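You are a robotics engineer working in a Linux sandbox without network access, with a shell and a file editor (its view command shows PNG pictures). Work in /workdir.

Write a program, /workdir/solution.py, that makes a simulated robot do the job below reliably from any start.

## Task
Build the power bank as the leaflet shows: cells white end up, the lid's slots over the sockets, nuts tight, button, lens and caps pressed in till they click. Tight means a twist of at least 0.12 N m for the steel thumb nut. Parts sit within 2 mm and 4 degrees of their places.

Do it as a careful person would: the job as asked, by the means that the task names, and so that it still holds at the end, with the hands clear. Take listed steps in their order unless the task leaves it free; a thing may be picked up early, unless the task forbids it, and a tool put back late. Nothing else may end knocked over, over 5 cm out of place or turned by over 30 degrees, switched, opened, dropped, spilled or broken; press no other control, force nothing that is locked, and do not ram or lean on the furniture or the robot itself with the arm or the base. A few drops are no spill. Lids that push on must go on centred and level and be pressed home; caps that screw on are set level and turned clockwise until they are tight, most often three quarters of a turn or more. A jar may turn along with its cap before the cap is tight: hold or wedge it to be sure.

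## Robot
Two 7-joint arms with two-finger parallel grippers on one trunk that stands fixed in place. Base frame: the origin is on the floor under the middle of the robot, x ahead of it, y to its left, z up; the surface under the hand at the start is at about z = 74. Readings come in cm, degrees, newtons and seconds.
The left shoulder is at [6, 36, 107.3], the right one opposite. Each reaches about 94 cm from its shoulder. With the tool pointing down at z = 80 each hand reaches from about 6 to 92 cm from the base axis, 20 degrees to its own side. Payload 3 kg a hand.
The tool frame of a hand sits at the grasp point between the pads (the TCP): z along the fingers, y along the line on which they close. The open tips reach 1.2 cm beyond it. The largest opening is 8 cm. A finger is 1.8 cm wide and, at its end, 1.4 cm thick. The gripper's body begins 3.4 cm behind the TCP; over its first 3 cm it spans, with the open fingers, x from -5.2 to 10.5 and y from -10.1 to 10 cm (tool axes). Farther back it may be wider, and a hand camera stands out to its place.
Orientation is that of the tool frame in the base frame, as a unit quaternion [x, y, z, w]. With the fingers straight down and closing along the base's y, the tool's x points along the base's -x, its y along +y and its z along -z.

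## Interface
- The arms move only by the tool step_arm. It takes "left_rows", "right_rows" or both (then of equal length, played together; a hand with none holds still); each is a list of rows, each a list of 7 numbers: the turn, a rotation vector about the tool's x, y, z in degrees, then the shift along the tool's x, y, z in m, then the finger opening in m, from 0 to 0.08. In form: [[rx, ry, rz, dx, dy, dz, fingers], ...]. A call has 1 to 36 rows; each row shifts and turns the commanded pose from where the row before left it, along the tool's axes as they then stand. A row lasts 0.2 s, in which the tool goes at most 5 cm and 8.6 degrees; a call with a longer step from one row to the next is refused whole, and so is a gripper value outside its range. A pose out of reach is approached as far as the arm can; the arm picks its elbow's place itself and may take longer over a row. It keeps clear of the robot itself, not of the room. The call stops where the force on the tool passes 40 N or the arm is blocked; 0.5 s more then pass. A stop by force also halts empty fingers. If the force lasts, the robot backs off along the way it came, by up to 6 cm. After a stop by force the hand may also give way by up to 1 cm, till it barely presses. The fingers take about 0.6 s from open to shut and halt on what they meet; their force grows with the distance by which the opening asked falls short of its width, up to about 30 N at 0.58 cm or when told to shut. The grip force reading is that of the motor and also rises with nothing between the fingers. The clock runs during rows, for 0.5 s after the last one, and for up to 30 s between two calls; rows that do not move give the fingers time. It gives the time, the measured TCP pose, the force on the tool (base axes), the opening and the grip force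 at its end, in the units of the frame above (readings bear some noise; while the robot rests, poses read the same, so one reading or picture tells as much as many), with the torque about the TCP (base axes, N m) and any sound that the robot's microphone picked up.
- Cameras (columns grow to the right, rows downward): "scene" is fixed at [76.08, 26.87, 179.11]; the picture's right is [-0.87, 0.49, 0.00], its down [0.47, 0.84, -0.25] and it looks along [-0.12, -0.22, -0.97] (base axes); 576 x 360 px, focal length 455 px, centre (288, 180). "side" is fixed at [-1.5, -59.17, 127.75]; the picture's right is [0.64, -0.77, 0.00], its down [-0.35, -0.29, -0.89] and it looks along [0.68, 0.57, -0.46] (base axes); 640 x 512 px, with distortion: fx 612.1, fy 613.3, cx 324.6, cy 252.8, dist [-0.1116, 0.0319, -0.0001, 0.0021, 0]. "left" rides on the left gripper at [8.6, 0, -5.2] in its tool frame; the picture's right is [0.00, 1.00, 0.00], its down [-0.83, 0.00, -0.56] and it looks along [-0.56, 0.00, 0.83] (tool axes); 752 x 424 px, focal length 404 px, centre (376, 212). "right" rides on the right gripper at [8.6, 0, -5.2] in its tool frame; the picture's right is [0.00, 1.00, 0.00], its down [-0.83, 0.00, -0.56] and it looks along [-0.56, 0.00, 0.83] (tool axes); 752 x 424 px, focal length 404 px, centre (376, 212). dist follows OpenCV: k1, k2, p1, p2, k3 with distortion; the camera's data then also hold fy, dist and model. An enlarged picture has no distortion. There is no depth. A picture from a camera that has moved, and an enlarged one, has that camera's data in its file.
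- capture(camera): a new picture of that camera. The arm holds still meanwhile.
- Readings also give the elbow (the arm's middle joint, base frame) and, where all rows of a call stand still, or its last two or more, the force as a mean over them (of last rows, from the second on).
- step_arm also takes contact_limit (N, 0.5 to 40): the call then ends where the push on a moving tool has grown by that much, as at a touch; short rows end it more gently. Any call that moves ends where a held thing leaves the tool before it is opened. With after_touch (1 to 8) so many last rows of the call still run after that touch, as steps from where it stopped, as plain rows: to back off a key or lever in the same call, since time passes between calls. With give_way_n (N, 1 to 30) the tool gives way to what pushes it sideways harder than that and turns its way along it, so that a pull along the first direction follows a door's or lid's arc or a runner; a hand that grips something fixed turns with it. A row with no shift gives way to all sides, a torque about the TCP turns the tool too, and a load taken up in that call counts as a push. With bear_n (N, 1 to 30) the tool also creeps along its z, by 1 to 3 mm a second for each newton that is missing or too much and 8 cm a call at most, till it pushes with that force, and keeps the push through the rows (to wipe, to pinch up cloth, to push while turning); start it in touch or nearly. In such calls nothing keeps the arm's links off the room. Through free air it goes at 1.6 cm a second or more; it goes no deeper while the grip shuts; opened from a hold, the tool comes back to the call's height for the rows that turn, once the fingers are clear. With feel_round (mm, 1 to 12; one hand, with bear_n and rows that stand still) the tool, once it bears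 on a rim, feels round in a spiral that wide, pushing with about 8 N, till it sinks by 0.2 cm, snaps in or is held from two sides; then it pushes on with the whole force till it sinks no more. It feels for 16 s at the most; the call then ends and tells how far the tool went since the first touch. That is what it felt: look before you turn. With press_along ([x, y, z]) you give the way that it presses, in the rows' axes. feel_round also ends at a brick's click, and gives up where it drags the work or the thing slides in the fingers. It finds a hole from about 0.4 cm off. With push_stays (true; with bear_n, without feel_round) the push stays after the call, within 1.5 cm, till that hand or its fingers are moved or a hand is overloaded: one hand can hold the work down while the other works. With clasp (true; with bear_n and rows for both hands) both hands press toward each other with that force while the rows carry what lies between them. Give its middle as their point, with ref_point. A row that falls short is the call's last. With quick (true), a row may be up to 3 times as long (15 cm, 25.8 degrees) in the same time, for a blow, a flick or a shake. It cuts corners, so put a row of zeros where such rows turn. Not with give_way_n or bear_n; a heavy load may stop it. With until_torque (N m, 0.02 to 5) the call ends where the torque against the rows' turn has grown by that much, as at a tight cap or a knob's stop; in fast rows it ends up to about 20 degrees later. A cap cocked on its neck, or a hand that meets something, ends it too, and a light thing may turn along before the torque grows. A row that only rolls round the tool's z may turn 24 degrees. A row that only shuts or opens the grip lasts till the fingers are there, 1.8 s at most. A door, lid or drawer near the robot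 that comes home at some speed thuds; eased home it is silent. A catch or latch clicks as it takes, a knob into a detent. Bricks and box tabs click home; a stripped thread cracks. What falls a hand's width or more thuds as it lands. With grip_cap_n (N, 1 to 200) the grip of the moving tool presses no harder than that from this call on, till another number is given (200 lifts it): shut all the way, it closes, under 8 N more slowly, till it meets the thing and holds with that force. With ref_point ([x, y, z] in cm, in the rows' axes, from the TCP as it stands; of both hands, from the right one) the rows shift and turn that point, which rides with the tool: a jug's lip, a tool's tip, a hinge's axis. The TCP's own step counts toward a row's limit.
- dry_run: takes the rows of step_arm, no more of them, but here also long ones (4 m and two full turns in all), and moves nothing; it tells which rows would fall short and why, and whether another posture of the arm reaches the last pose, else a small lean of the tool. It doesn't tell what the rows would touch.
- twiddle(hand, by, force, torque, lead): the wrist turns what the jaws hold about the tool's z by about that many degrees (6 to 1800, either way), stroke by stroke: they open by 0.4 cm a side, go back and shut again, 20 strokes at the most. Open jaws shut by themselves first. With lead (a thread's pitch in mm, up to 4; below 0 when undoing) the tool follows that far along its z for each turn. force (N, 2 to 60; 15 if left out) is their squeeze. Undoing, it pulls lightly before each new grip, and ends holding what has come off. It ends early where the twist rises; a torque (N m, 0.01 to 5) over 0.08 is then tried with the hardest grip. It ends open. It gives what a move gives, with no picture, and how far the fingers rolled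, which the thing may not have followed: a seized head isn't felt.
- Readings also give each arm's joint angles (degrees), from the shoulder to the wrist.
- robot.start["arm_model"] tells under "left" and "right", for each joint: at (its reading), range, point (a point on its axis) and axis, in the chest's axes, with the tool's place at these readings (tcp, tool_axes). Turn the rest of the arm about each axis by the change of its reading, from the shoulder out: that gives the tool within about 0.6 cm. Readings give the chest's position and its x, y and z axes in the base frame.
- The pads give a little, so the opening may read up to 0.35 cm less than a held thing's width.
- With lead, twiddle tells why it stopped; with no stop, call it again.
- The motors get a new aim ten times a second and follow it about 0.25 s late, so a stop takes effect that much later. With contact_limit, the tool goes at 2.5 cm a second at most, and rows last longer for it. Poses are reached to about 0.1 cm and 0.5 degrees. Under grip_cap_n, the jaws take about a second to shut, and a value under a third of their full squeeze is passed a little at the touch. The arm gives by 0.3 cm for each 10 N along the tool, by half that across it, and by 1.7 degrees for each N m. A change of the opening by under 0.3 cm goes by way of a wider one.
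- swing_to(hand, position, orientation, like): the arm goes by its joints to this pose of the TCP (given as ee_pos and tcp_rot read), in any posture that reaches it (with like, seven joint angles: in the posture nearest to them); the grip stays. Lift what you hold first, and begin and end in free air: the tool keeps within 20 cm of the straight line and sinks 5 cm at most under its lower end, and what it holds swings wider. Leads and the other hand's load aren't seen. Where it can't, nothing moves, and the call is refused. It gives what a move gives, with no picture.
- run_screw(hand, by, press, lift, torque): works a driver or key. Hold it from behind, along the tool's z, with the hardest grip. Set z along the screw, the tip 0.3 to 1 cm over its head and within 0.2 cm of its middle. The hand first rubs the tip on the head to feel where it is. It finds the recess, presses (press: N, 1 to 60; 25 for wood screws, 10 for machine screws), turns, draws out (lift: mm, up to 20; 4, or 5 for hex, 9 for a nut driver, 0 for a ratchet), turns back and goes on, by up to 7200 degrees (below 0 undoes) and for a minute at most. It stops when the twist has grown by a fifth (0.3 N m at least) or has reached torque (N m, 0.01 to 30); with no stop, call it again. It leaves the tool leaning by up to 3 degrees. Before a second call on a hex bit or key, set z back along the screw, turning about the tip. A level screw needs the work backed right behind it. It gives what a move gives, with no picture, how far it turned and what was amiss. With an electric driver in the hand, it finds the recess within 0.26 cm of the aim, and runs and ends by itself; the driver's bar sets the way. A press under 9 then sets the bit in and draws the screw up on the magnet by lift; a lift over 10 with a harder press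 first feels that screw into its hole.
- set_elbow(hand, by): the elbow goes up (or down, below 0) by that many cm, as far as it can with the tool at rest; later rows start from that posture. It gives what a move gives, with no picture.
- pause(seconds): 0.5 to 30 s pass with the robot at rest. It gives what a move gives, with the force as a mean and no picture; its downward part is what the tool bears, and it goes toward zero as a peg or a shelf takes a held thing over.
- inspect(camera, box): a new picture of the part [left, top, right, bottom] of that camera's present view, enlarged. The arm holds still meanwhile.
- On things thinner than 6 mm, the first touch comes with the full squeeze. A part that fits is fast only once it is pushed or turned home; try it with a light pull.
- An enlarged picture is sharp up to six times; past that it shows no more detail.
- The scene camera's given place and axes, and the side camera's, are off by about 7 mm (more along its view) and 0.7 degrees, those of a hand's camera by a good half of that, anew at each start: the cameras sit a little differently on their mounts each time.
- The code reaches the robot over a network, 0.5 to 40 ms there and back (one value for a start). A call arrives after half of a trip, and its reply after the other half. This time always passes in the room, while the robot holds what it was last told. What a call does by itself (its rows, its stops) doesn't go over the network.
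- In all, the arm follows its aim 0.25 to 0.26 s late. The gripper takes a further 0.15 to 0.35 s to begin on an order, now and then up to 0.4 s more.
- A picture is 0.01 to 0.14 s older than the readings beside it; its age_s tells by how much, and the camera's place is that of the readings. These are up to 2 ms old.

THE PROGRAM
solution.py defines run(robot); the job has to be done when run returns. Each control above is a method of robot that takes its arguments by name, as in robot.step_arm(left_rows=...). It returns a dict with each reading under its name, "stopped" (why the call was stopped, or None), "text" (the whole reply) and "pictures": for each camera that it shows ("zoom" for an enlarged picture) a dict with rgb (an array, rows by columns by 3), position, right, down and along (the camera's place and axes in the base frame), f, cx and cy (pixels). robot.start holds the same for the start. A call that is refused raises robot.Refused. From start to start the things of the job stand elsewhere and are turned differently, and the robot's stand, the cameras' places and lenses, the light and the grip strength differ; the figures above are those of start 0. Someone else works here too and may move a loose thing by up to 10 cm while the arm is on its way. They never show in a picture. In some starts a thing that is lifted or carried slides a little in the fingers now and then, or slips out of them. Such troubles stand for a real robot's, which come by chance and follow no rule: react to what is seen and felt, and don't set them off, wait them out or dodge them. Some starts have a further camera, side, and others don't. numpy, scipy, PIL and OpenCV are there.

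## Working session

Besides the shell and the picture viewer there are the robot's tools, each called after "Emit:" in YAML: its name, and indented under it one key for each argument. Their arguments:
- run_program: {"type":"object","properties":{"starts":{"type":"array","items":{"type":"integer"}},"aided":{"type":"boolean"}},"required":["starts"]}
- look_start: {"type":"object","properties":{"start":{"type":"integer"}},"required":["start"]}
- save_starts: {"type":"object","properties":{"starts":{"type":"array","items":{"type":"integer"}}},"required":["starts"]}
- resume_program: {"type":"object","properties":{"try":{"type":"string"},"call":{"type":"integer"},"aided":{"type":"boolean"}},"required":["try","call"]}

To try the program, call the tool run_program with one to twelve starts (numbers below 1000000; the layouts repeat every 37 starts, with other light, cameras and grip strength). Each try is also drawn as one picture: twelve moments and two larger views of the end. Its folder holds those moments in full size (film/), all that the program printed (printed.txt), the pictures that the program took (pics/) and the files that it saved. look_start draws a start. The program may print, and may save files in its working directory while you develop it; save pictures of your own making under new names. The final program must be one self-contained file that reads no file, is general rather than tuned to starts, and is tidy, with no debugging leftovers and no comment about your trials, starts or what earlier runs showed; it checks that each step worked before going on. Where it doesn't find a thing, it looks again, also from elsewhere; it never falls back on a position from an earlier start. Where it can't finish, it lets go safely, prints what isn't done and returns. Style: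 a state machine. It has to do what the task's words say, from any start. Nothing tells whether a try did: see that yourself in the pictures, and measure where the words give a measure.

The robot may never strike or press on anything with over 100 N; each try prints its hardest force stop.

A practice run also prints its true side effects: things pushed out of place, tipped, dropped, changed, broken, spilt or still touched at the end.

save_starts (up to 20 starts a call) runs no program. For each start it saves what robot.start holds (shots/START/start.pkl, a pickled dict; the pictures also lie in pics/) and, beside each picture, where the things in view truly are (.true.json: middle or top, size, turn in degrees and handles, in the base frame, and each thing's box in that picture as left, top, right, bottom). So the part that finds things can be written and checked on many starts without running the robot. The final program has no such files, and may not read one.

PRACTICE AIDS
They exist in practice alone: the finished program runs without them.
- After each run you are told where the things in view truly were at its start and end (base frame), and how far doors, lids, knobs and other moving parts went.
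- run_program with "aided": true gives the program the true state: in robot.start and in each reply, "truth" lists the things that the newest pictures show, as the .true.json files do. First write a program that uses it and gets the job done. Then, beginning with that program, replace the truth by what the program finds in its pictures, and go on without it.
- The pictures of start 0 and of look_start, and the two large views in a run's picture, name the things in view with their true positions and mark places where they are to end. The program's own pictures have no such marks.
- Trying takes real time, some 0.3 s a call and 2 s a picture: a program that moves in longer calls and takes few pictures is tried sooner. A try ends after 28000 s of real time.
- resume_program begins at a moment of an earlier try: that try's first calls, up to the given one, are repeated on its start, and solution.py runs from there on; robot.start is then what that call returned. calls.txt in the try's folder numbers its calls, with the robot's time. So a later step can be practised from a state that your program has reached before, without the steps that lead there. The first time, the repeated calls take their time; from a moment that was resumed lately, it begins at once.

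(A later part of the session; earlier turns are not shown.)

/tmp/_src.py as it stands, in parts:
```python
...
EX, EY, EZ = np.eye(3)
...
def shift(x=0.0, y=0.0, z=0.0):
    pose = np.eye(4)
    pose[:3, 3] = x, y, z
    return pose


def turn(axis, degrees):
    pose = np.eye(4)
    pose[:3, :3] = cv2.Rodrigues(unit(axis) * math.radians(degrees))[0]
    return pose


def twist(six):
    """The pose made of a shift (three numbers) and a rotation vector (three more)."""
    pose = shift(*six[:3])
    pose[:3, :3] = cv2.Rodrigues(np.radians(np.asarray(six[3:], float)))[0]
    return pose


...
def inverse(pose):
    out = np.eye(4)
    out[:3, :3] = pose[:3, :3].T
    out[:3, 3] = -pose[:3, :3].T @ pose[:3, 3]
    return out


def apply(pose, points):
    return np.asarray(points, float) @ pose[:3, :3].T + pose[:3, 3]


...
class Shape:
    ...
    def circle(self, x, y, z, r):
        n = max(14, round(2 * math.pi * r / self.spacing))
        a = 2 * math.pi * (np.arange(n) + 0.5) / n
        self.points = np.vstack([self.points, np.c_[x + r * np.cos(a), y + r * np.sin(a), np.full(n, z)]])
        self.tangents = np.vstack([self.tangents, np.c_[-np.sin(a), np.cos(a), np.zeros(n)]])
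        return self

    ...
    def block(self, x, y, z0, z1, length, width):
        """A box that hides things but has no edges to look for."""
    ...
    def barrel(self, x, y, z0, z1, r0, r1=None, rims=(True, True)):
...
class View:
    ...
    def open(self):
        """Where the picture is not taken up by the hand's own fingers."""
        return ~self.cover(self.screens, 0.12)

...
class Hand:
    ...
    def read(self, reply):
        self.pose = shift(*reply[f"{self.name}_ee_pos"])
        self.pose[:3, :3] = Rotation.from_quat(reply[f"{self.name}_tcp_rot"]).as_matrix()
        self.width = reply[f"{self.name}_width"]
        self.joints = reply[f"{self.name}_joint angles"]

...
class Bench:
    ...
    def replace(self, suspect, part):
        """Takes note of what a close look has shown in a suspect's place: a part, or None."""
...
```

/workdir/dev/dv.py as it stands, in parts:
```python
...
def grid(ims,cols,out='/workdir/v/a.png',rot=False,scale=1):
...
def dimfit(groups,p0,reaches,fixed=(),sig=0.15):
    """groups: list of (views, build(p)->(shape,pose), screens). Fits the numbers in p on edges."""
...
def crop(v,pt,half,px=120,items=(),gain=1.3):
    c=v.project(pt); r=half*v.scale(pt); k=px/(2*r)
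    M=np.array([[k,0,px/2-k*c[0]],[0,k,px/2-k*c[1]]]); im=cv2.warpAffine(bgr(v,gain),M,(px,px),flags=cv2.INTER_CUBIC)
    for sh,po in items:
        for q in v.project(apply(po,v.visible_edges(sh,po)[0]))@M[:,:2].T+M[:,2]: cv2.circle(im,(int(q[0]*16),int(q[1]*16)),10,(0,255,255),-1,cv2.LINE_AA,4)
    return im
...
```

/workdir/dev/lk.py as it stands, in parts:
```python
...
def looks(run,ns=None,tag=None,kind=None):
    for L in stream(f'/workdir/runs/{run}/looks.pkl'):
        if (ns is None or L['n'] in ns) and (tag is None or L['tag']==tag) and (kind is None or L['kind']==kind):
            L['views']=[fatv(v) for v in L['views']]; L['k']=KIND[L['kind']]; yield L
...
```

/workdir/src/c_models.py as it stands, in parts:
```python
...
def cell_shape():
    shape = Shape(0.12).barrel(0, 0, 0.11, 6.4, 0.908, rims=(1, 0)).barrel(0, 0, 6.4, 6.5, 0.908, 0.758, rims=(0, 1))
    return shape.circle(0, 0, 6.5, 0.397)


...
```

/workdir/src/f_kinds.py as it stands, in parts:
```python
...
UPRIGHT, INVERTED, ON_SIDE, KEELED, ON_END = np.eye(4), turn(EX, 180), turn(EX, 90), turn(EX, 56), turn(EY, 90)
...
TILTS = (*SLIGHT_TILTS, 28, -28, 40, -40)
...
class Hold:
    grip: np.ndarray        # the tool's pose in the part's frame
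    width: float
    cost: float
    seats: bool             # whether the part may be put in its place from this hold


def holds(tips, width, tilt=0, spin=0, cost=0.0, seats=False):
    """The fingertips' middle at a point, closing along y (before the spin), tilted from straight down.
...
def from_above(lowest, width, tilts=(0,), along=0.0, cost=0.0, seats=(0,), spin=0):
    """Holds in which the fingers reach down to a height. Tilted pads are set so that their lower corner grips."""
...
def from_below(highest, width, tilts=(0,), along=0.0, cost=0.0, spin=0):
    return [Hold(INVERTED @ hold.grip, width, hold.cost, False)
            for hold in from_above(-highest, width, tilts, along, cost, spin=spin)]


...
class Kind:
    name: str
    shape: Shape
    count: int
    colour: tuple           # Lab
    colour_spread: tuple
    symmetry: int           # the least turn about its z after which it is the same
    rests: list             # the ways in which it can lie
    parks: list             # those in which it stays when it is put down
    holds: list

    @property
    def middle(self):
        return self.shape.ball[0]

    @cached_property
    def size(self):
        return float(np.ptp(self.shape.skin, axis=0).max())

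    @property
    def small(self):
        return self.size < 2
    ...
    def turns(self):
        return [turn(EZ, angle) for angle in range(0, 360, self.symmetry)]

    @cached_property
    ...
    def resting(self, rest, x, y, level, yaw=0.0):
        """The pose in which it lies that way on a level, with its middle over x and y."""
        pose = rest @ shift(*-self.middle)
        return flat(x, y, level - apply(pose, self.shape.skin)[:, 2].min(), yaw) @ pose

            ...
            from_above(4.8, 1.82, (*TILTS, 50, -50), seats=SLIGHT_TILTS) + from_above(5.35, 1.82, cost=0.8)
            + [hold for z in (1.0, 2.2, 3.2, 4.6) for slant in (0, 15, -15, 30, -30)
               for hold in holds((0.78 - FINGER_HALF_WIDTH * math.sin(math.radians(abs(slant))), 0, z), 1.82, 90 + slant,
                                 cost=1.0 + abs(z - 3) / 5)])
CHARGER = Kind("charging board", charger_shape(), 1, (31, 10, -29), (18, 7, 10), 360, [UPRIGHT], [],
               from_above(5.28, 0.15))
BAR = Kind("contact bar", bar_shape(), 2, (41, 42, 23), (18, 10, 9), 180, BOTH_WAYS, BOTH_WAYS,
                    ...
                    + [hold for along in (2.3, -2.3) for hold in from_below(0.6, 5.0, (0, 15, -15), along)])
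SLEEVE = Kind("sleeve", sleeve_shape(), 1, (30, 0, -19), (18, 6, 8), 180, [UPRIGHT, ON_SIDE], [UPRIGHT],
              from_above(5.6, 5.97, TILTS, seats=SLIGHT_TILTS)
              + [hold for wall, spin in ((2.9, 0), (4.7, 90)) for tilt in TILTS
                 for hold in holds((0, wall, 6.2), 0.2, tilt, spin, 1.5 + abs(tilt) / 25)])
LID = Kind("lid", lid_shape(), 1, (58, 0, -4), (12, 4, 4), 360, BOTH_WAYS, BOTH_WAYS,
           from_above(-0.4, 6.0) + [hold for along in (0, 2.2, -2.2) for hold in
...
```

View /workdir/v/a.png

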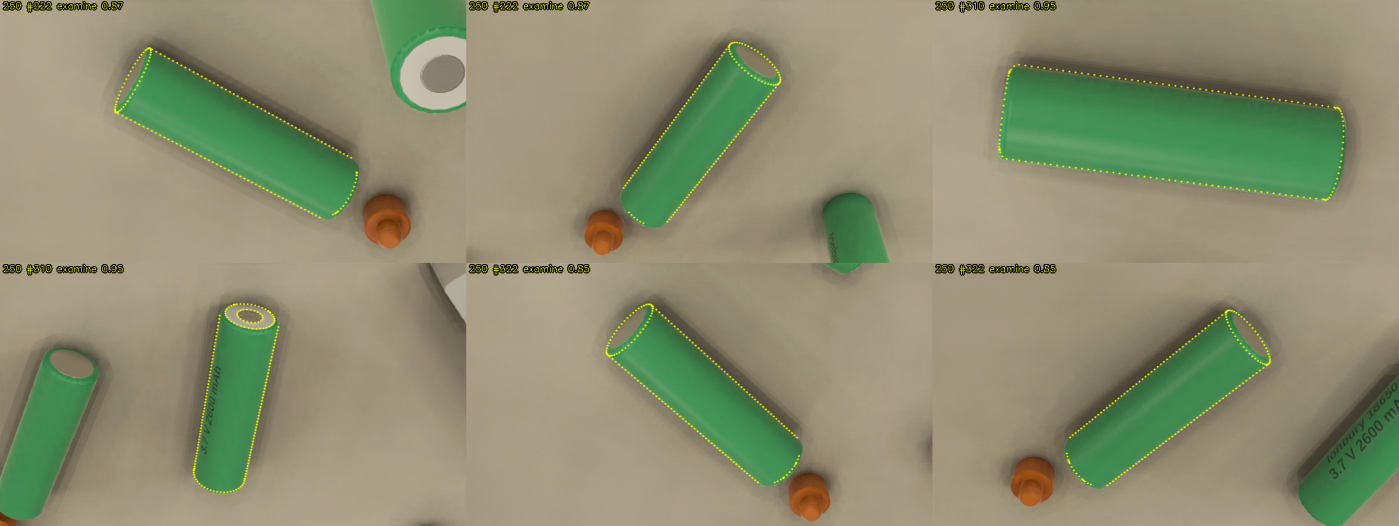

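```bash
cd /workdir; cat src/d_vision.py
```

```text
# ----------------------------------------------------------------------------------------------
# Pictures, and the fitting of shapes to their edges
# ----------------------------------------------------------------------------------------------

FAINT_EDGE = 1.5                                    # a change of colour (Lab) below this is grain
EDGE_WEIGHTS = np.float32([1.0, 1.5, 1.5])
TABLE_COLOUR, TABLE_LAB = np.array([178, 173, 158]), np.array([71, -1, 8.5])
READING_SPREAD = np.array([0.008] * 3 + [0.035] * 3)    # how far a reading of the tool's pose may be off


class View:
    """A picture of a hand's camera. `mount` is the camera's pose in the tool's frame."""

    def __init__(self, picture, tool, mount, screens=()):
        self.rgb = np.ascontiguousarray(picture["rgb"])
        self.f = float(picture["f"])
        self.centre = np.array([picture["cx"], picture["cy"]], float) - 0.5
        self.size = np.array(self.rgb.shape[1::-1])
        self.tool = tool
        self.screens = list(screens)    # (shape, pose) of what stands in the way, such as the fingers
        self.gain = np.ones(3, np.float32)
        self.set_mount(mount)

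    def set_mount(self, mount):
        self.pose = self.tool @ mount
        self.eye = self.pose[:3, 3]

    @property
    @lru_cache(8)
    def lab(self):
        return cv2.cvtColor(cv2.GaussianBlur(self.rgb.astype(np.float32) / 255, (0, 0), 0.7), cv2.COLOR_RGB2Lab)

    def balance(self, furniture):
        """Takes the colour cast out of `colours`, by the bare table."""
        bare = self.open & ~self.cover(furniture, 0.5)
        if bare.mean() > 0.03:
            self.gain = np.float32(TABLE_COLOUR / np.maximum(np.median(self.rgb[bare], axis=0), 20))

    def colours(self, pixels=None):
        """The Lab colours at these pixels, or of the whole picture at half its size."""
        small = cv2.pyrDown(self.rgb)
        rgb = small if pixels is None else self.sample(pixels[None] / 2, small)
        return cv2.cvtColor(np.minimum(rgb * self.gain / 255, 1), cv2.COLOR_RGB2Lab)

    def project(self, points):
        local = (np.asarray(points, float) - self.eye) @ self.pose[:3, :3]
        return self.centre + self.f * local[..., :2] / np.maximum(local[..., 2:], 1e-3)

    def rays(self, pixels):
        xy = (np.asarray(pixels, float) - self.centre) / self.f
        return np.concatenate([xy, np.ones(xy.shape[:-1] + (1,))], -1) @ self.pose[:3, :3].T

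    def on_level(self, pixels, z):
        rays = self.rays(pixels)
        return self.eye + rays * (z - self.eye[2]) / np.minimum(rays[..., 2:], -1e-3)

    def scale(self, point):
        """Pixels to the cm at that point."""
        return self.f / max((point - self.eye) @ self.pose[:3, 2], 1.0)

    def shows(self, points, margin=3, screens=()):
        points = np.atleast_2d(points)
        pixels = self.project(points)
        shown = ((pixels > margin) & (pixels < self.size - 1 - margin)).all(1)
        shown[shown] = in_sight(points[shown], self.eye, [*self.screens, *screens])
        return shown

    def cover(self, things, margin_cm=0.0):
        """The mask of the pixels that these (shape, pose) pairs take up."""
        mask = np.zeros(self.rgb.shape[:2], np.uint8)
        for shape, pose in things:
            width = 1 + 2 * round(margin_cm * self.scale(pose[:3, 3]))
            for corners in shape.corners:
                pixels = np.clip(self.project(apply(pose, corners)), -3e4, 3e4)
                hull = cv2.convexHull(np.round(pixels).astype(np.int32))
                cv2.polylines(cv2.fillConvexPoly(mask, hull, 1), [hull], True, 1, min(width, 200))
        return mask > 0

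    @cached_property
    def open(self):
        """Where the picture is not taken up by the hand's own fingers."""
        return ~self.cover(self.screens, 0.12)

    @lru_cache(12)
    def edge_field(self, blur):
        """For each pixel: how clearly an edge runs there, as a vector at twice its normal's angle, and if it shows."""
        sharp = max(0.6, blur / 3)
        lab = cv2.GaussianBlur(self.lab, (0, 0), sharp)
        across, down = (cv2.Sobel(lab, -1, k, 1 - k, scale=(0.6 + sharp) / 4) for k in (1, 0))
        xx, yy, xy = (cv2.transform(a * b, EDGE_WEIGHTS[None] ** 2) for a, b in ((across, across), (down, down), (across, down)))
        weight = self.open / (xx + yy + (5 * FAINT_EDGE) ** 2)
        layers = cv2.merge([(xx - yy) * weight, 2 * xy * weight, np.float32(self.open)])
        return cv2.GaussianBlur(layers, (0, 0), 0.7 * blur)

    def visible_edges(self, shape, pose, screens=(), framed=True):
        """The shape's edge points that this view should show, and the edges' normals in the picture."""
        eye = apply(inverse(pose), self.eye)
        points, tangents = shape.edges(eye)
        keep = shape.visible(points, tangents, eye)
        if framed:
            keep[keep] = self.shows(apply(pose, points[keep]), screens=screens)
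        points, tangents = points[keep], tangents[keep]
        along = self.project(apply(pose, points + 0.01 * tangents)) - self.project(apply(pose, points))
        along /= np.maximum(np.linalg.norm(along, axis=1, keepdims=True), 1e-9)
        return points, np.c_[along[:, 1], -along[:, 0]]

    def sample(self, pixels, image=None):
        pixels = np.ascontiguousarray(pixels, np.float32)
        return cv2.remap(self.lab if image is None else image, pixels, None, cv2.INTER_LINEAR,
                         borderMode=cv2.BORDER_REPLICATE)

    def edge_strength(self, pixels, normals, reach):
        """The change of colour across each edge point, at every whole offset up to reach."""
        offsets = np.arange(-reach - 1, reach + 2)
        grid = pixels[:, None] + offsets[None, :, None] * normals[:, None]
        along = np.c_[-normals[:, 1], normals[:, 0]][:, None]
        profile = sum(self.sample(grid + k * along) for k in (-1.5, 0, 1.5)) / 3
        change = (profile[:, 2:] - profile[:, :-2]) * EDGE_WEIGHTS
        return np.linalg.norm(change, axis=2)

    def find_edges(self, pixels, normals, reach):
        """For each edge point: the offset of the nearest good edge along its normal, and its strength."""
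        strength = self.edge_strength(pixels, normals, reach + 1)
        middle = strength[:, 1:-1]
        peaks = (middle >= strength[:, :-2]) & (middle >= strength[:, 2:])
        offsets = np.arange(-reach, reach + 1)
        worth = np.sqrt(middle) * peaks * np.exp(-0.5 * (offsets / (0.8 * reach)) ** 2)
        best, rows = worth.argmax(1), np.arange(len(pixels))
        before, top, after = (strength[rows, best + k] for k in range(3))
        fraction = 0.5 * (before - after) / np.minimum(before - 2 * top + after, -1e-6)
        return offsets[best] + np.clip(fraction, -0.5, 0.5), top * peaks[rows, best]


@dataclass
class Matches:
    """Edge points of a shape paired with the edges of one picture, in linear form."""
    misses: np.ndarray          # pixels from each picture edge to the shape's edge
    weights: np.ndarray
    by_thing: np.ndarray        # how the misses change with a twist of the shape's pose
    by_camera: np.ndarray       # and with a twist of the camera's
    scale: float


def match_edges(view, shape, pose, reach_cm, screens=()):
    points, normals = view.visible_edges(shape, pose, screens)
    scale = view.scale(pose[:3, 3])
    if not len(points):
        return Matches(np.zeros(0), np.zeros(0), np.zeros((0, 6)), np.zeros((0, 6)), scale)
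    offsets, strength = view.find_edges(view.project(apply(pose, points)), normals,
                                        int(np.clip(reach_cm * scale, 2, 60)))
    to_camera = inverse(view.pose) @ pose
    seen = apply(to_camera, points)
    slope = view.f / seen[:, 2:] * np.c_[normals, -(normals * seen[:, :2]).sum(1) / seen[:, 2]]
    own = slope @ to_camera[:3, :3]
    return Matches(-offsets, np.clip((strength - FAINT_EDGE) / (2 * FAINT_EDGE), 0, 1),
                   np.c_[own, np.radians(np.cross(points, own))],
                   -np.c_[slope, np.radians(np.cross(seen, slope))], scale)


def robust_step(matches, columns, prior_offset, prior_spread, reach_cm):
    """The change of the unknowns that best removes the misses. Each view may also be off by a reading's error."""
    size, count = len(prior_spread), len(matches)
    rows = []
    for k, (match, column) in enumerate(zip(matches, columns)):
        own = np.zeros((len(match.misses), 6 * count))
        own[:, 6 * k:6 * k + 6] = match.by_camera
        rows.append(np.c_[column, own])
    slopes = np.vstack(rows)
    misses = np.concatenate([m.misses for m in matches])
    sure = np.concatenate([m.weights for m in matches])
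    width = np.concatenate([np.full(len(m.misses), max(0.8, 0.25 * reach_cm * m.scale)) for m in matches])
    stiffness = np.r_[prior_spread, np.tile(READING_SPREAD, count)] ** -2.0
    offset = np.r_[prior_offset, np.zeros(6 * count)]
    step = np.zeros(len(offset))
    for soften in (3, 2, 1.5, 1, 1, 1):
        weights = sure / (1 + ((misses + slopes @ step) / (soften * width)) ** 2) ** 2 / (1.5 * width) ** 2
        normal = slopes.T @ (slopes * weights[:, None]) + np.diag(stiffness)
        step = np.linalg.solve(normal, -slopes.T @ (weights * misses) - stiffness * offset)
    return step[:size]


def narrowing(reach_cm, finest=0.04):
    while reach_cm > finest:
        yield reach_cm
        reach_cm *= 0.7
    yield finest


def fit_pose(views, shape, pose, spread, reach_cm, screens=(), about=None):
    """Moves the pose till the shape's edges lie on the pictures'.

    `spread` is how far it may be off at first, as shifts and turns of the frame `about` (its own if left out).
    """
    first = pivot = pose if about is None else about
    link = inverse(pose) @ pivot
    carry = np.kron(np.eye(2), link[:3, :3])
    carry[:3, 3:] = np.radians(np.cross(link[:3, 3], link[:3, :3].T).T)
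    for reach in narrowing(reach_cm):
        matches = [match_edges(view, shape, pivot @ inverse(link), reach, screens) for view in views]
        pivot = pivot @ twist(robust_step(matches, [m.by_thing @ carry for m in matches],
                                          untwist(inverse(first) @ pivot), np.asarray(spread, float), reach))
    return pivot @ inverse(link)


def edge_hits(views, shape, pose, screens=(), within_cm=0.03):
    """For each visible edge point of the shape, how well a picture bears it out, from 0 to 1."""
    matches = [match_edges(view, shape, pose, 2 * within_cm, screens) for view in views]
    return np.concatenate([m.weights * (np.abs(m.misses) < max(1.2, within_cm * m.scale)) for m in matches])


def support(views, shape, pose, screens=(), within_cm=0.03):
    """The share of the shape's visible edges that the pictures bear out."""
    hits = edge_hits(views, shape, pose, screens, within_cm)
    return float(hits.sum() / max(len(hits), 20))


def sweep(views, shape, poses, radius, step, count):
    """Slides the shape from each of the poses over the level, and returns the likeliest placings, best first."""
    xs, ys = (np.arange(-r, r + step / 2, step) for r in np.broadcast_to(radius, 2))
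    offsets = np.stack(np.meshgrid(xs, ys), -1).reshape(-1, 2).astype(np.float32)
    fields = [view.edge_field(max(1, round(step * view.scale(poses[0][:3, 3])))) for view in views]
    found = []
    for pose in poses:
        sums = np.zeros((len(offsets), 2), np.float32)
        for view, field in zip(views, fields):
            points, normals = view.visible_edges(shape, pose, framed=False)
            some = np.linspace(0, len(points) - 1, min(len(points), 90)).astype(int)
            points, (nx, ny) = apply(pose, points[some]), normals[some].T.astype(np.float32)
            middle = view.project(points)
            slopes = np.stack([view.project(points + e / 2) - view.project(points - e / 2) for e in (EX, EY)])
            pixels = (offsets @ slopes.reshape(2, -1).astype(np.float32)).reshape(len(offsets), -1, 2)
            seen = cv2.remap(field, pixels + middle.astype(np.float32), None, cv2.INTER_NEAREST)
            weights = np.zeros((len(points), 3, 2), np.float32)
            weights[:, 0, 0], weights[:, 1, 0], weights[:, 2, 1] = nx * nx - ny * ny, 2 * nx * ny, 1
            sums += seen.reshape(len(offsets), -1) @ weights.reshape(-1, 2) / len(points)
        hits, shown = sums.T
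        score = (hits / np.maximum(shown + 0.2, 1.0)).reshape(len(ys), len(xs))
        peaks = np.flatnonzero(score == cv2.dilate(score, np.ones((5, 5))))
        found += [(score.flat[k], shift(*offsets[k]) @ pose) for k in peaks[np.argsort(-score.flat[peaks])[:2]]]
    return [pose for _, pose in sorted(found, key=lambda pair: -pair[0])[:count]]


def rough_mount(views, shape, pose, mount):
    """A first guess of a camera's mount and a standing shape's pose, from where each view alone shows the shape."""
    marks = np.vstack(shape.corners)[::7]
    seen = []
    for view in views:
        view.set_mount(mount)
        fits = [fit_pose([view], shape, guess, [0.3, 0.3, 0.3, 0.5, 0.5, 2], 0.2)
                for guess in sweep([view], shape, [pose], 1.8, 0.12, 2)]
        seen.append(view.project(apply(max(fits, key=lambda fit: support([view], shape, fit, within_cm=0.05)), marks)))

    def misses(x):
        moved = apply(pose @ flat(x[0], x[1], 0, x[2]), marks)
        for view in views:
            view.set_mount(mount @ twist(x[3:]))
        return np.concatenate([x[3:] / 0.4, *((view.project(moved) - pixels).ravel() / view.scale(pose[:3, 3]) / 0.2
                                              for view, pixels in zip(views, seen))])

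    x = least_squares(misses, np.zeros(9), loss="soft_l1", f_scale=0.5).x
    return pose @ flat(x[0], x[1], 0, x[2]), mount @ twist(x[3:])


def fit_mount(views, finger_views, shape, pose, spread, mount, reach_cm):
    """Fits a camera's mount and a shape's pose together. Finger views are (view, the fingers' shape)."""
    first_pose, first_mount = pose, mount
    for reach in narrowing(reach_cm):
        for view in [*views, *(view for view, _ in finger_views)]:
            view.set_mount(mount)
        of_shape = [match_edges(view, shape, pose, reach) for view in views]
        of_fingers = [match_edges(view, fingers, view.tool, reach / 2) for view, fingers in finger_views]
        columns = [np.c_[m.by_thing, m.by_camera] for m in of_shape]
        columns += [np.c_[0 * m.by_thing, m.by_camera] for m in of_fingers]
        offset = np.r_[untwist(inverse(first_pose) @ pose), untwist(inverse(first_mount) @ mount)]
        step = robust_step(of_shape + of_fingers, columns, offset, np.r_[spread, [0.5] * 6], reach)
        pose, mount = pose @ twist(step[:6]), mount @ twist(step[6:])
    for view in [*views, *(view for view, _ in finger_views)]:
        view.set_mount(mount)
    return pose, mount
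```

```bash
cd /workdir; mkdir -p backup/c1630 && cp src/* backup/c1630/; cat src/a_geometry.py | sed -n 1,107p; sed -n 1,156p src/b_shapes.py | grep -n "def \|class " 
```

```text
import heapq
import itertools
import math
import re
from collections import Counter
from contextlib import suppress
from dataclasses import dataclass
from functools import cache, cached_property, lru_cache, partial

import cv2
import numpy as np
from scipy.optimize import least_squares
from scipy.spatial import ConvexHull
from scipy.spatial.transform import Rotation

cv2.setNumThreads(1)

# ----------------------------------------------------------------------------------------------
# Geometry. Lengths are in cm, angles in degrees, poses are 4 x 4 matrices.
# ----------------------------------------------------------------------------------------------

EX, EY, EZ = np.eye(3)


def unit(v):
    return np.asarray(v, float) / max(math.hypot(*v), 1e-12)


def shift(x=0.0, y=0.0, z=0.0):
    pose = np.eye(4)
    pose[:3, 3] = x, y, z
    return pose


def turn(axis, degrees):
    pose = np.eye(4)
    pose[:3, :3] = cv2.Rodrigues(unit(axis) * math.radians(degrees))[0]
    return pose


def twist(six):
    """The pose made of a shift (three numbers) and a rotation vector (three more)."""
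    pose = shift(*six[:3])
    pose[:3, :3] = cv2.Rodrigues(np.radians(np.asarray(six[3:], float)))[0]
    return pose


def untwist(pose):
    return np.r_[pose[:3, 3], Rotation.from_matrix(pose[:3, :3]).as_rotvec(degrees=True)]


def inverse(pose):
    out = np.eye(4)
    out[:3, :3] = pose[:3, :3].T
    out[:3, 3] = -pose[:3, :3].T @ pose[:3, 3]
    return out


def apply(pose, points):
    return np.asarray(points, float) @ pose[:3, :3].T + pose[:3, 3]


def frame(origin, z, x):
    """The pose at origin whose z axis is z and whose x axis is as near to x as can be."""
    z = unit(z)
    x = unit(np.asarray(x, float) - z * np.dot(x, z))
    pose = shift(*origin)
    pose[:3, :3] = np.array([x, np.cross(z, x), z]).T
    return pose


def placed(pose, origin):
    out = pose.copy()
    out[:3, 3] = origin
    return out


def raised(pose, by):
    return shift(0, 0, by) @ pose


def at_least(pose, height):
    return raised(pose, max(0.0, height - pose[2, 3]))


def flat(x, y, z, yaw):
    return shift(x, y, z) @ turn(EZ, yaw)


def yaw_of(pose):
    return math.degrees(math.atan2(pose[1, 0], pose[0, 0]))


def angle_between(a, b):
    return math.degrees(math.acos(max(-1.0, min(unit(a) @ unit(b), 1.0))))


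def turn_between(a, b):
    return float(np.linalg.norm(untwist(inverse(a) @ b)[3:]))


def wrap(degrees, period=360.0):
    return (degrees + period / 2) % period - period / 2


def distance(a, b):
    return math.dist(a, b)
7:class Shape:
8:    def __init__(self, spacing=0.25, outline_only=False):
18:    def line(self, a, b):
25:    def circle(self, x, y, z, r):
32:    def rectangle(self, x, y, z, length, width, corner=0.0):
39:    def block(self, x, y, z0, z1, length, width):
49:    def box(self, x, y, z0, z1, length, width, corner=0.0, foot=True):
59:    def barrel(self, x, y, z0, z1, r0, r1=None, rims=(True, True)):
78:    def hull(self, corners):
84:    def moved(self, pose):
94:    def ball(self):
99:    def edges(self, eye):
116:    def visible(self, points, tangents, eye):
125:    def hides(self, points, eye, grow=-0.012):
137:    def holds_any(self, points, grow):
142:def in_sight(points, eye, things, grow=0.04):
```

```bash
cd /workdir; export OMP_NUM_THREADS=1; cat > /tmp/a.py <<'EOF'
exec(open('/workdir/dev/lk.py').read())
Ls=list(looks('039_start250',[222,310,322]))
def shp(p): return Shape(0.12).barrel(0,0,p['b0'],p['b1'],p['rb'],0.908,rims=(1,0)).barrel(0,0,p['b1'],6.4,0.908,rims=(0,0)).barrel(0,0,6.4,6.5,0.908,0.758,rims=(0,1)).circle(0,0,6.5,0.397)
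groups=[];p0=dict(b0=0.0,b1=0.1,rb=0.76)
for i,L in enumerate(Ls):
    p0.update({f'x{i}':0,f'y{i}':0,f'z{i}':0,f'tx{i}':0,f'ty{i}':0})
    groups.append((L['views'],(lambda p,i=i,L=L:(shp(p),L['after']@twist([p[f'x{i}'],p[f'y{i}'],p[f'z{i}'],p[f'tx{i}'],p[f'ty{i}'],0]))),[]))
p=dimfit(groups,p0,[.15,.1,.07,.05,.04,.04])
ims=[]
for views,b,_ in groups:
    sh,po=b(p)
    for v in views:
        for z in (0,6.5): ims.append(crop(v,apply(po,(0,0,z)),1.5,220,[(sh,po)]))
grid(ims,6)
EOF
python3 /tmp/a.py
```

```text
median px [0.95, 0.66, 0.26, 0.19, 1.01, 1.04]
{'b0': -0.05, 'b1': 0.1, 'rb': 0.779, 'x0': 0.003, 'y0': 0.04, 'z0': 0.043, 'tx0': -0.078, 'ty0': -0.0, 'x1': -0.01, 'y1': 0.06, 'z1': 0.009, 'tx1': -0.047, 'ty1': 0.001, 'x2': -0.0, 'y2': 0.056, 'z2': 0.029, 'tx2': -0.011, 'ty2': -0.005}
```

View /workdir/v/a.png

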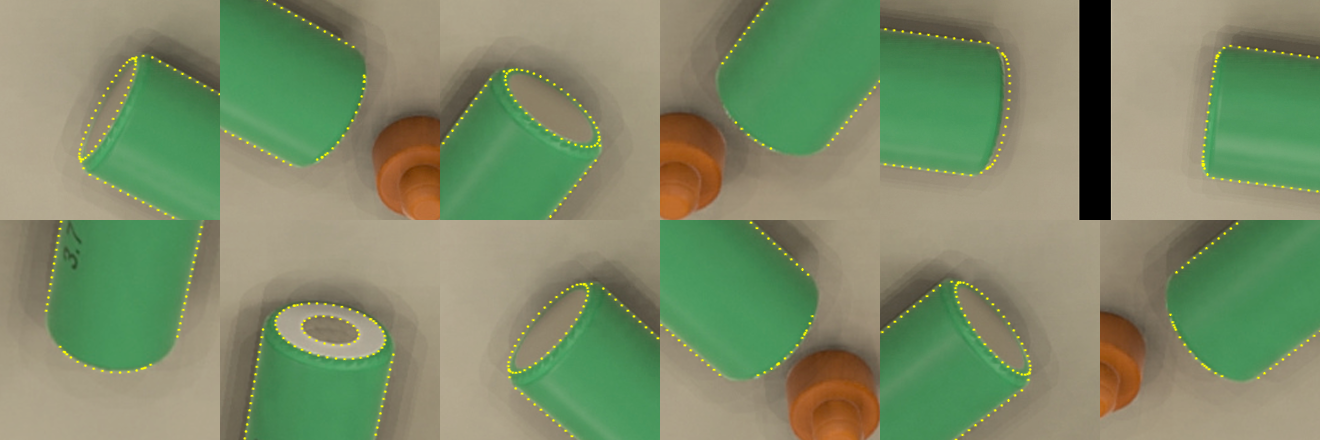

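```bash
cd /workdir; sed -n 39,140p src/b_shapes.py
```

```text
    def block(self, x, y, z0, z1, length, width):
        """A box that hides things but has no edges to look for."""
        low, high = np.array([x - length / 2, y - width / 2, z0]), np.array([x + length / 2, y + width / 2, z1])
        self.solids.append((np.vstack([np.eye(3), -np.eye(3)]), np.r_[high, -low]))
        self.corners.append(np.array(list(itertools.product(*zip(low, high)))))
        axes = [np.linspace(a, b, 2 + int((b - a) / 0.5)) for a, b in zip(low, high)]
        grid = np.stack(np.meshgrid(*axes), -1).reshape(-1, 3)
        self.skin = np.vstack([self.skin, grid[((grid == low) | (grid == high)).any(1)]])
        return self

    def box(self, x, y, z0, z1, length, width, corner=0.0, foot=True):
        self.rectangle(x, y, z1, length, width, corner)
        if foot:
            self.rectangle(x, y, z0, length, width, corner)
        if not corner and z1 - z0 > 0.25:
            for a in (-length / 2, length / 2):
                for b in (-width / 2, width / 2):
                    self.line((x + a, y + b, z0), (x + a, y + b, z1))
        return self.block(x, y, z0, z1, length, width)

    def barrel(self, x, y, z0, z1, r0, r1=None, rims=(True, True)):
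        r1 = r0 if r1 is None else r1
        for z, r, shows in zip((z0, z1), (r0, r1), rims):
            if shows:
                self.circle(x, y, z, r)
        self.barrels.append((x, y, z0, z1, r0, r1))
        a = np.arange(20) * math.pi / 10
        slope = (r0 - r1) / (z1 - z0)
        sides = np.c_[np.cos(a), np.sin(a), np.full(20, slope)] / math.hypot(1, slope)
        offsets = sides @ [x, y, z0] + 0.987 * r0 / math.hypot(1, slope)
        self.solids.append((np.vstack([sides, EZ, -EZ]), np.r_[offsets, z1, -z0]))
        self.corners.append(np.vstack([np.c_[x + r * np.cos(a), y + r * np.sin(a), np.full(20, z)]
                                       for z, r in ((z0, r0), (z1, r1))]))
        for t in np.linspace(0, 1, 2 + int((z1 - z0) / 0.5)):
            r = r0 + t * (r1 - r0)
            ring = np.c_[x + r * np.cos(a[::2]), y + r * np.sin(a[::2]), np.full(10, z0 + t * (z1 - z0))]
            self.skin = np.vstack([self.skin, ring])
        return self

    def hull(self, corners):
        """A convex solid with no edges to look for."""
        planes = np.unique(ConvexHull(corners).equations.round(6), axis=0)
        self.solids.append((planes[:, :3], -planes[:, 3]))
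        return self

    def moved(self, pose):
        """The same shape, which must have no barrels, in another frame."""
        self.points, self.skin = apply(pose, self.points), apply(pose, self.skin)
        self.tangents = self.tangents @ pose[:3, :3].T
        self.corners = [apply(pose, corners) for corners in self.corners]
        self.solids = [(normals @ pose[:3, :3].T, offsets + normals @ pose[:3, :3].T @ pose[:3, 3])
                       for normals, offsets in self.solids]
        return self

    @cached_property
    def ball(self):
        """The centre and the radius of a ball round the finished shape."""
        centre = (self.skin.min(0) + self.skin.max(0)) / 2
        return centre, float(np.linalg.norm(self.skin - centre, axis=1).max()) + 0.1

    def edges(self, eye):
        """Points and tangents of all edges and outlines, for an eye at this place in the shape's frame."""
        points, tangents = [self.points], [self.tangents]
        for x, y, z0, z1, r0, r1 in self.barrels:
            away = math.hypot(eye[0] - x, eye[1] - y)
            reach = r0 + (r1 - r0) * (eye[2] - z0) / (z1 - z0)
            if away <= abs(reach) * 1.05:
                continue
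            n = max(2, round((z1 - z0) / self.spacing))
            for s in (-1, 1):
                a = math.atan2(eye[1] - y, eye[0] - x) + s * math.acos(reach / away)
                low = np.array([x + r0 * math.cos(a), y + r0 * math.sin(a), z0])
                high = np.array([x + r1 * math.cos(a), y + r1 * math.sin(a), z1])
                points.append(low + np.outer((np.arange(n) + 0.5) / n, high - low))
                tangents.append(np.tile(unit(high - low), (n, 1)))
        return np.vstack(points), np.vstack(tangents)

    def visible(self, points, tangents, eye):
        """Which of these edge points the eye can make out."""
        seen = ~self.hides(points, eye)
        if self.outline_only:
            aside = np.cross(tangents, points - eye)
            aside *= 0.03 / np.maximum(np.linalg.norm(aside, axis=1, keepdims=True), 1e-9)
            seen &= ~(self.hides(2 * (points + aside) - eye, eye) & self.hides(2 * (points - aside) - eye, eye))
        return seen

    def hides(self, points, eye, grow=-0.012):
        """Which of the points lie behind or inside this shape, seen from the eye."""
        hidden = np.zeros(len(points), bool)
        for normals, offsets in self.solids:
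            levels = normals @ points.T
            rate = (normals @ eye)[:, None] - levels
            at = (offsets[:, None] + grow - levels) / np.where(np.abs(rate) < 1e-9, 1e-9, rate)
            enter = np.where(rate <= -1e-9, at, 0.0).max(0)
            leave = np.where(rate > -1e-9, at, 1.0).min(0)
            hidden |= np.maximum(enter, 0.0) < np.minimum(leave, 1.0)
        return hidden

    def holds_any(self, points, grow):
        """Whether one of the points lies inside this shape, grown by so much."""
        return any((normals @ points.T < offsets[:, None] + grow).all(0).any() for normals, offsets in self.solids)
```

```bash
cd /workdir; python3 - <<'EOF'
import re
def sub(path, old, new, count=1):
    s=open(path).read()
    assert s.count(old)>=1, (path, old[:60])
    open(path,'w').write(s.replace(old,new,count))
P='src/c_models.py'
sub(P,'''    shape = Shape(0.12).barrel(0, 0, 0.11, 6.4, 0.908, rims=(1, 0)).barrel(0, 0, 6.4, 6.5, 0.908, 0.758, rims=(0, 1))
    return shape.circle(0, 0, 6.5, 0.397)
''','''    shape = Shape(0.12).barrel(0, 0, 0, 0.1, 0.77, 0.908, rims=(1, 0)).barrel(0, 0, 0.1, 6.4, 0.908, rims=(1, 0))
    return shape.barrel(0, 0, 6.4, 6.5, 0.908, 0.758, rims=(0, 1)).circle(0, 0, 6.5, 0.397)


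def terminal_shape():
    """The small disc in a cell's white end, which its other end lacks."""
    return Shape(0.08).circle(0, 0, 6.5, 0.397).block(0, 0, 0, 6.5, 1.5, 1.5)
''')
P='src/f_kinds.py'
sub(P,'''    seats: bool             # whether the part may be put in its place from this hold
''','''    seats: bool = False     # whether the part may be put in its place from this hold
    lay: np.ndarray = None  # of a rough hold, which is good only for moving the part: the way in which that lay
''')
sub(P,"Hold(INVERTED @ hold.grip, width, hold.cost, False)","Hold(INVERTED @ hold.grip, width, hold.cost)")
sub(P,'''    holds: list

    @property
    def middle(self):''','''    holds: list
    reversible: bool = False    # whether it is the same upside down

    @property
    def middle(self):''')
sub(P,'''        return [turn(EZ, angle) for angle in range(0, 360, self.symmetry)]
''','''        turns = [turn(EZ, angle) for angle in range(0, 360, self.symmetry)]
        return turns + [self.end_for_end @ t for t in turns if self.reversible]

    @cached_property
    def end_for_end(self):
        return shift(0, 0, 2 * self.middle[2]) @ INVERTED
''')
sub(P,'''            + [hold for z in (1.0, 2.2, 3.2, 4.6) for slant''','''            + from_below(1.7, 1.82, TILTS, cost=0.5)
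            + [hold for z in (1.0, 2.2, 3.2, 4.6) for slant''')
sub(P,'''360, [UPRIGHT], [],
               from_above(5.28, 0.15))''','''360, [UPRIGHT, ON_SIDE, inverse(ON_SIDE)], [],
               from_above(5.28, 0.15)
               + [Hold(rest @ hold.grip, hold.width, hold.cost) for rest, y, lowest in ((ON_SIDE, 2.0, 0.04), (inverse(ON_SIDE), -2.0, -0.27))
                  for hold in holds((0, y, lowest), 5.78, spin=90, cost=1.0)])''')
sub(P,"180, [UPRIGHT, ON_SIDE], [UPRIGHT],\n              from_above(5.6","180, [UPRIGHT, ON_SIDE, ON_END], [UPRIGHT],\n              from_above(5.6")
sub(P,"1.5 + abs(tilt) / 25)])\nLID","1.5 + abs(tilt) / 25)], reversible=True)\nLID")
EOF
export OMP_NUM_THREADS=1; cat > /tmp/a.py <<'EOF'
exec(open('/workdir/dev/dv.py').read())
for r in CHARGER.rests[1:]:
    P=CHARGER.resting(r,60,0,74); print(P.round(2), apply(P,CHARGER.shape.skin)[:,2].min(), apply(P,[[0,.075,3],[0,-.075,3]]))
    for h in CHARGER.holds[2::2]:
        T=P@h.grip; print('  ',T[:3,2].round(2),apply(T,(0,0,1.2)).round(2), apply(h.grip,(0,0,1.2)).round(2))
EOF
python3 /tmp/a.py
```

```text
[[ 1.    0.    0.   60.  ]
 [ 0.    0.   -1.    3.  ]
 [ 0.    1.    0.   74.38]
 [ 0.    0.    0.    1.  ]] 74.00000000000001 [[60.     0.    74.455]
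 [60.     0.    74.305]]
   [0. 0. 1.] [58.    3.   74.34] [-2.   -0.04  0.  ]
   [ 0.  0. -1.] [62.    3.   74.11] [ 2.   -0.27  0.  ]
[[ 1.    0.    0.   60.  ]
 [ 0.    0.    1.   -3.  ]
 [ 0.   -1.    0.   74.08]
 [ 0.    0.    0.    1.  ]] 74.0 [[60.    0.   74.  ]
 [60.    0.   74.15]]
   [ 0.  0. -1.] [58.   -3.   74.11] [-2.   -0.04  0.  ]
   [ 0. -0.  1.] [62.   -3.   74.34] [ 2.   -0.27  0.  ]
```

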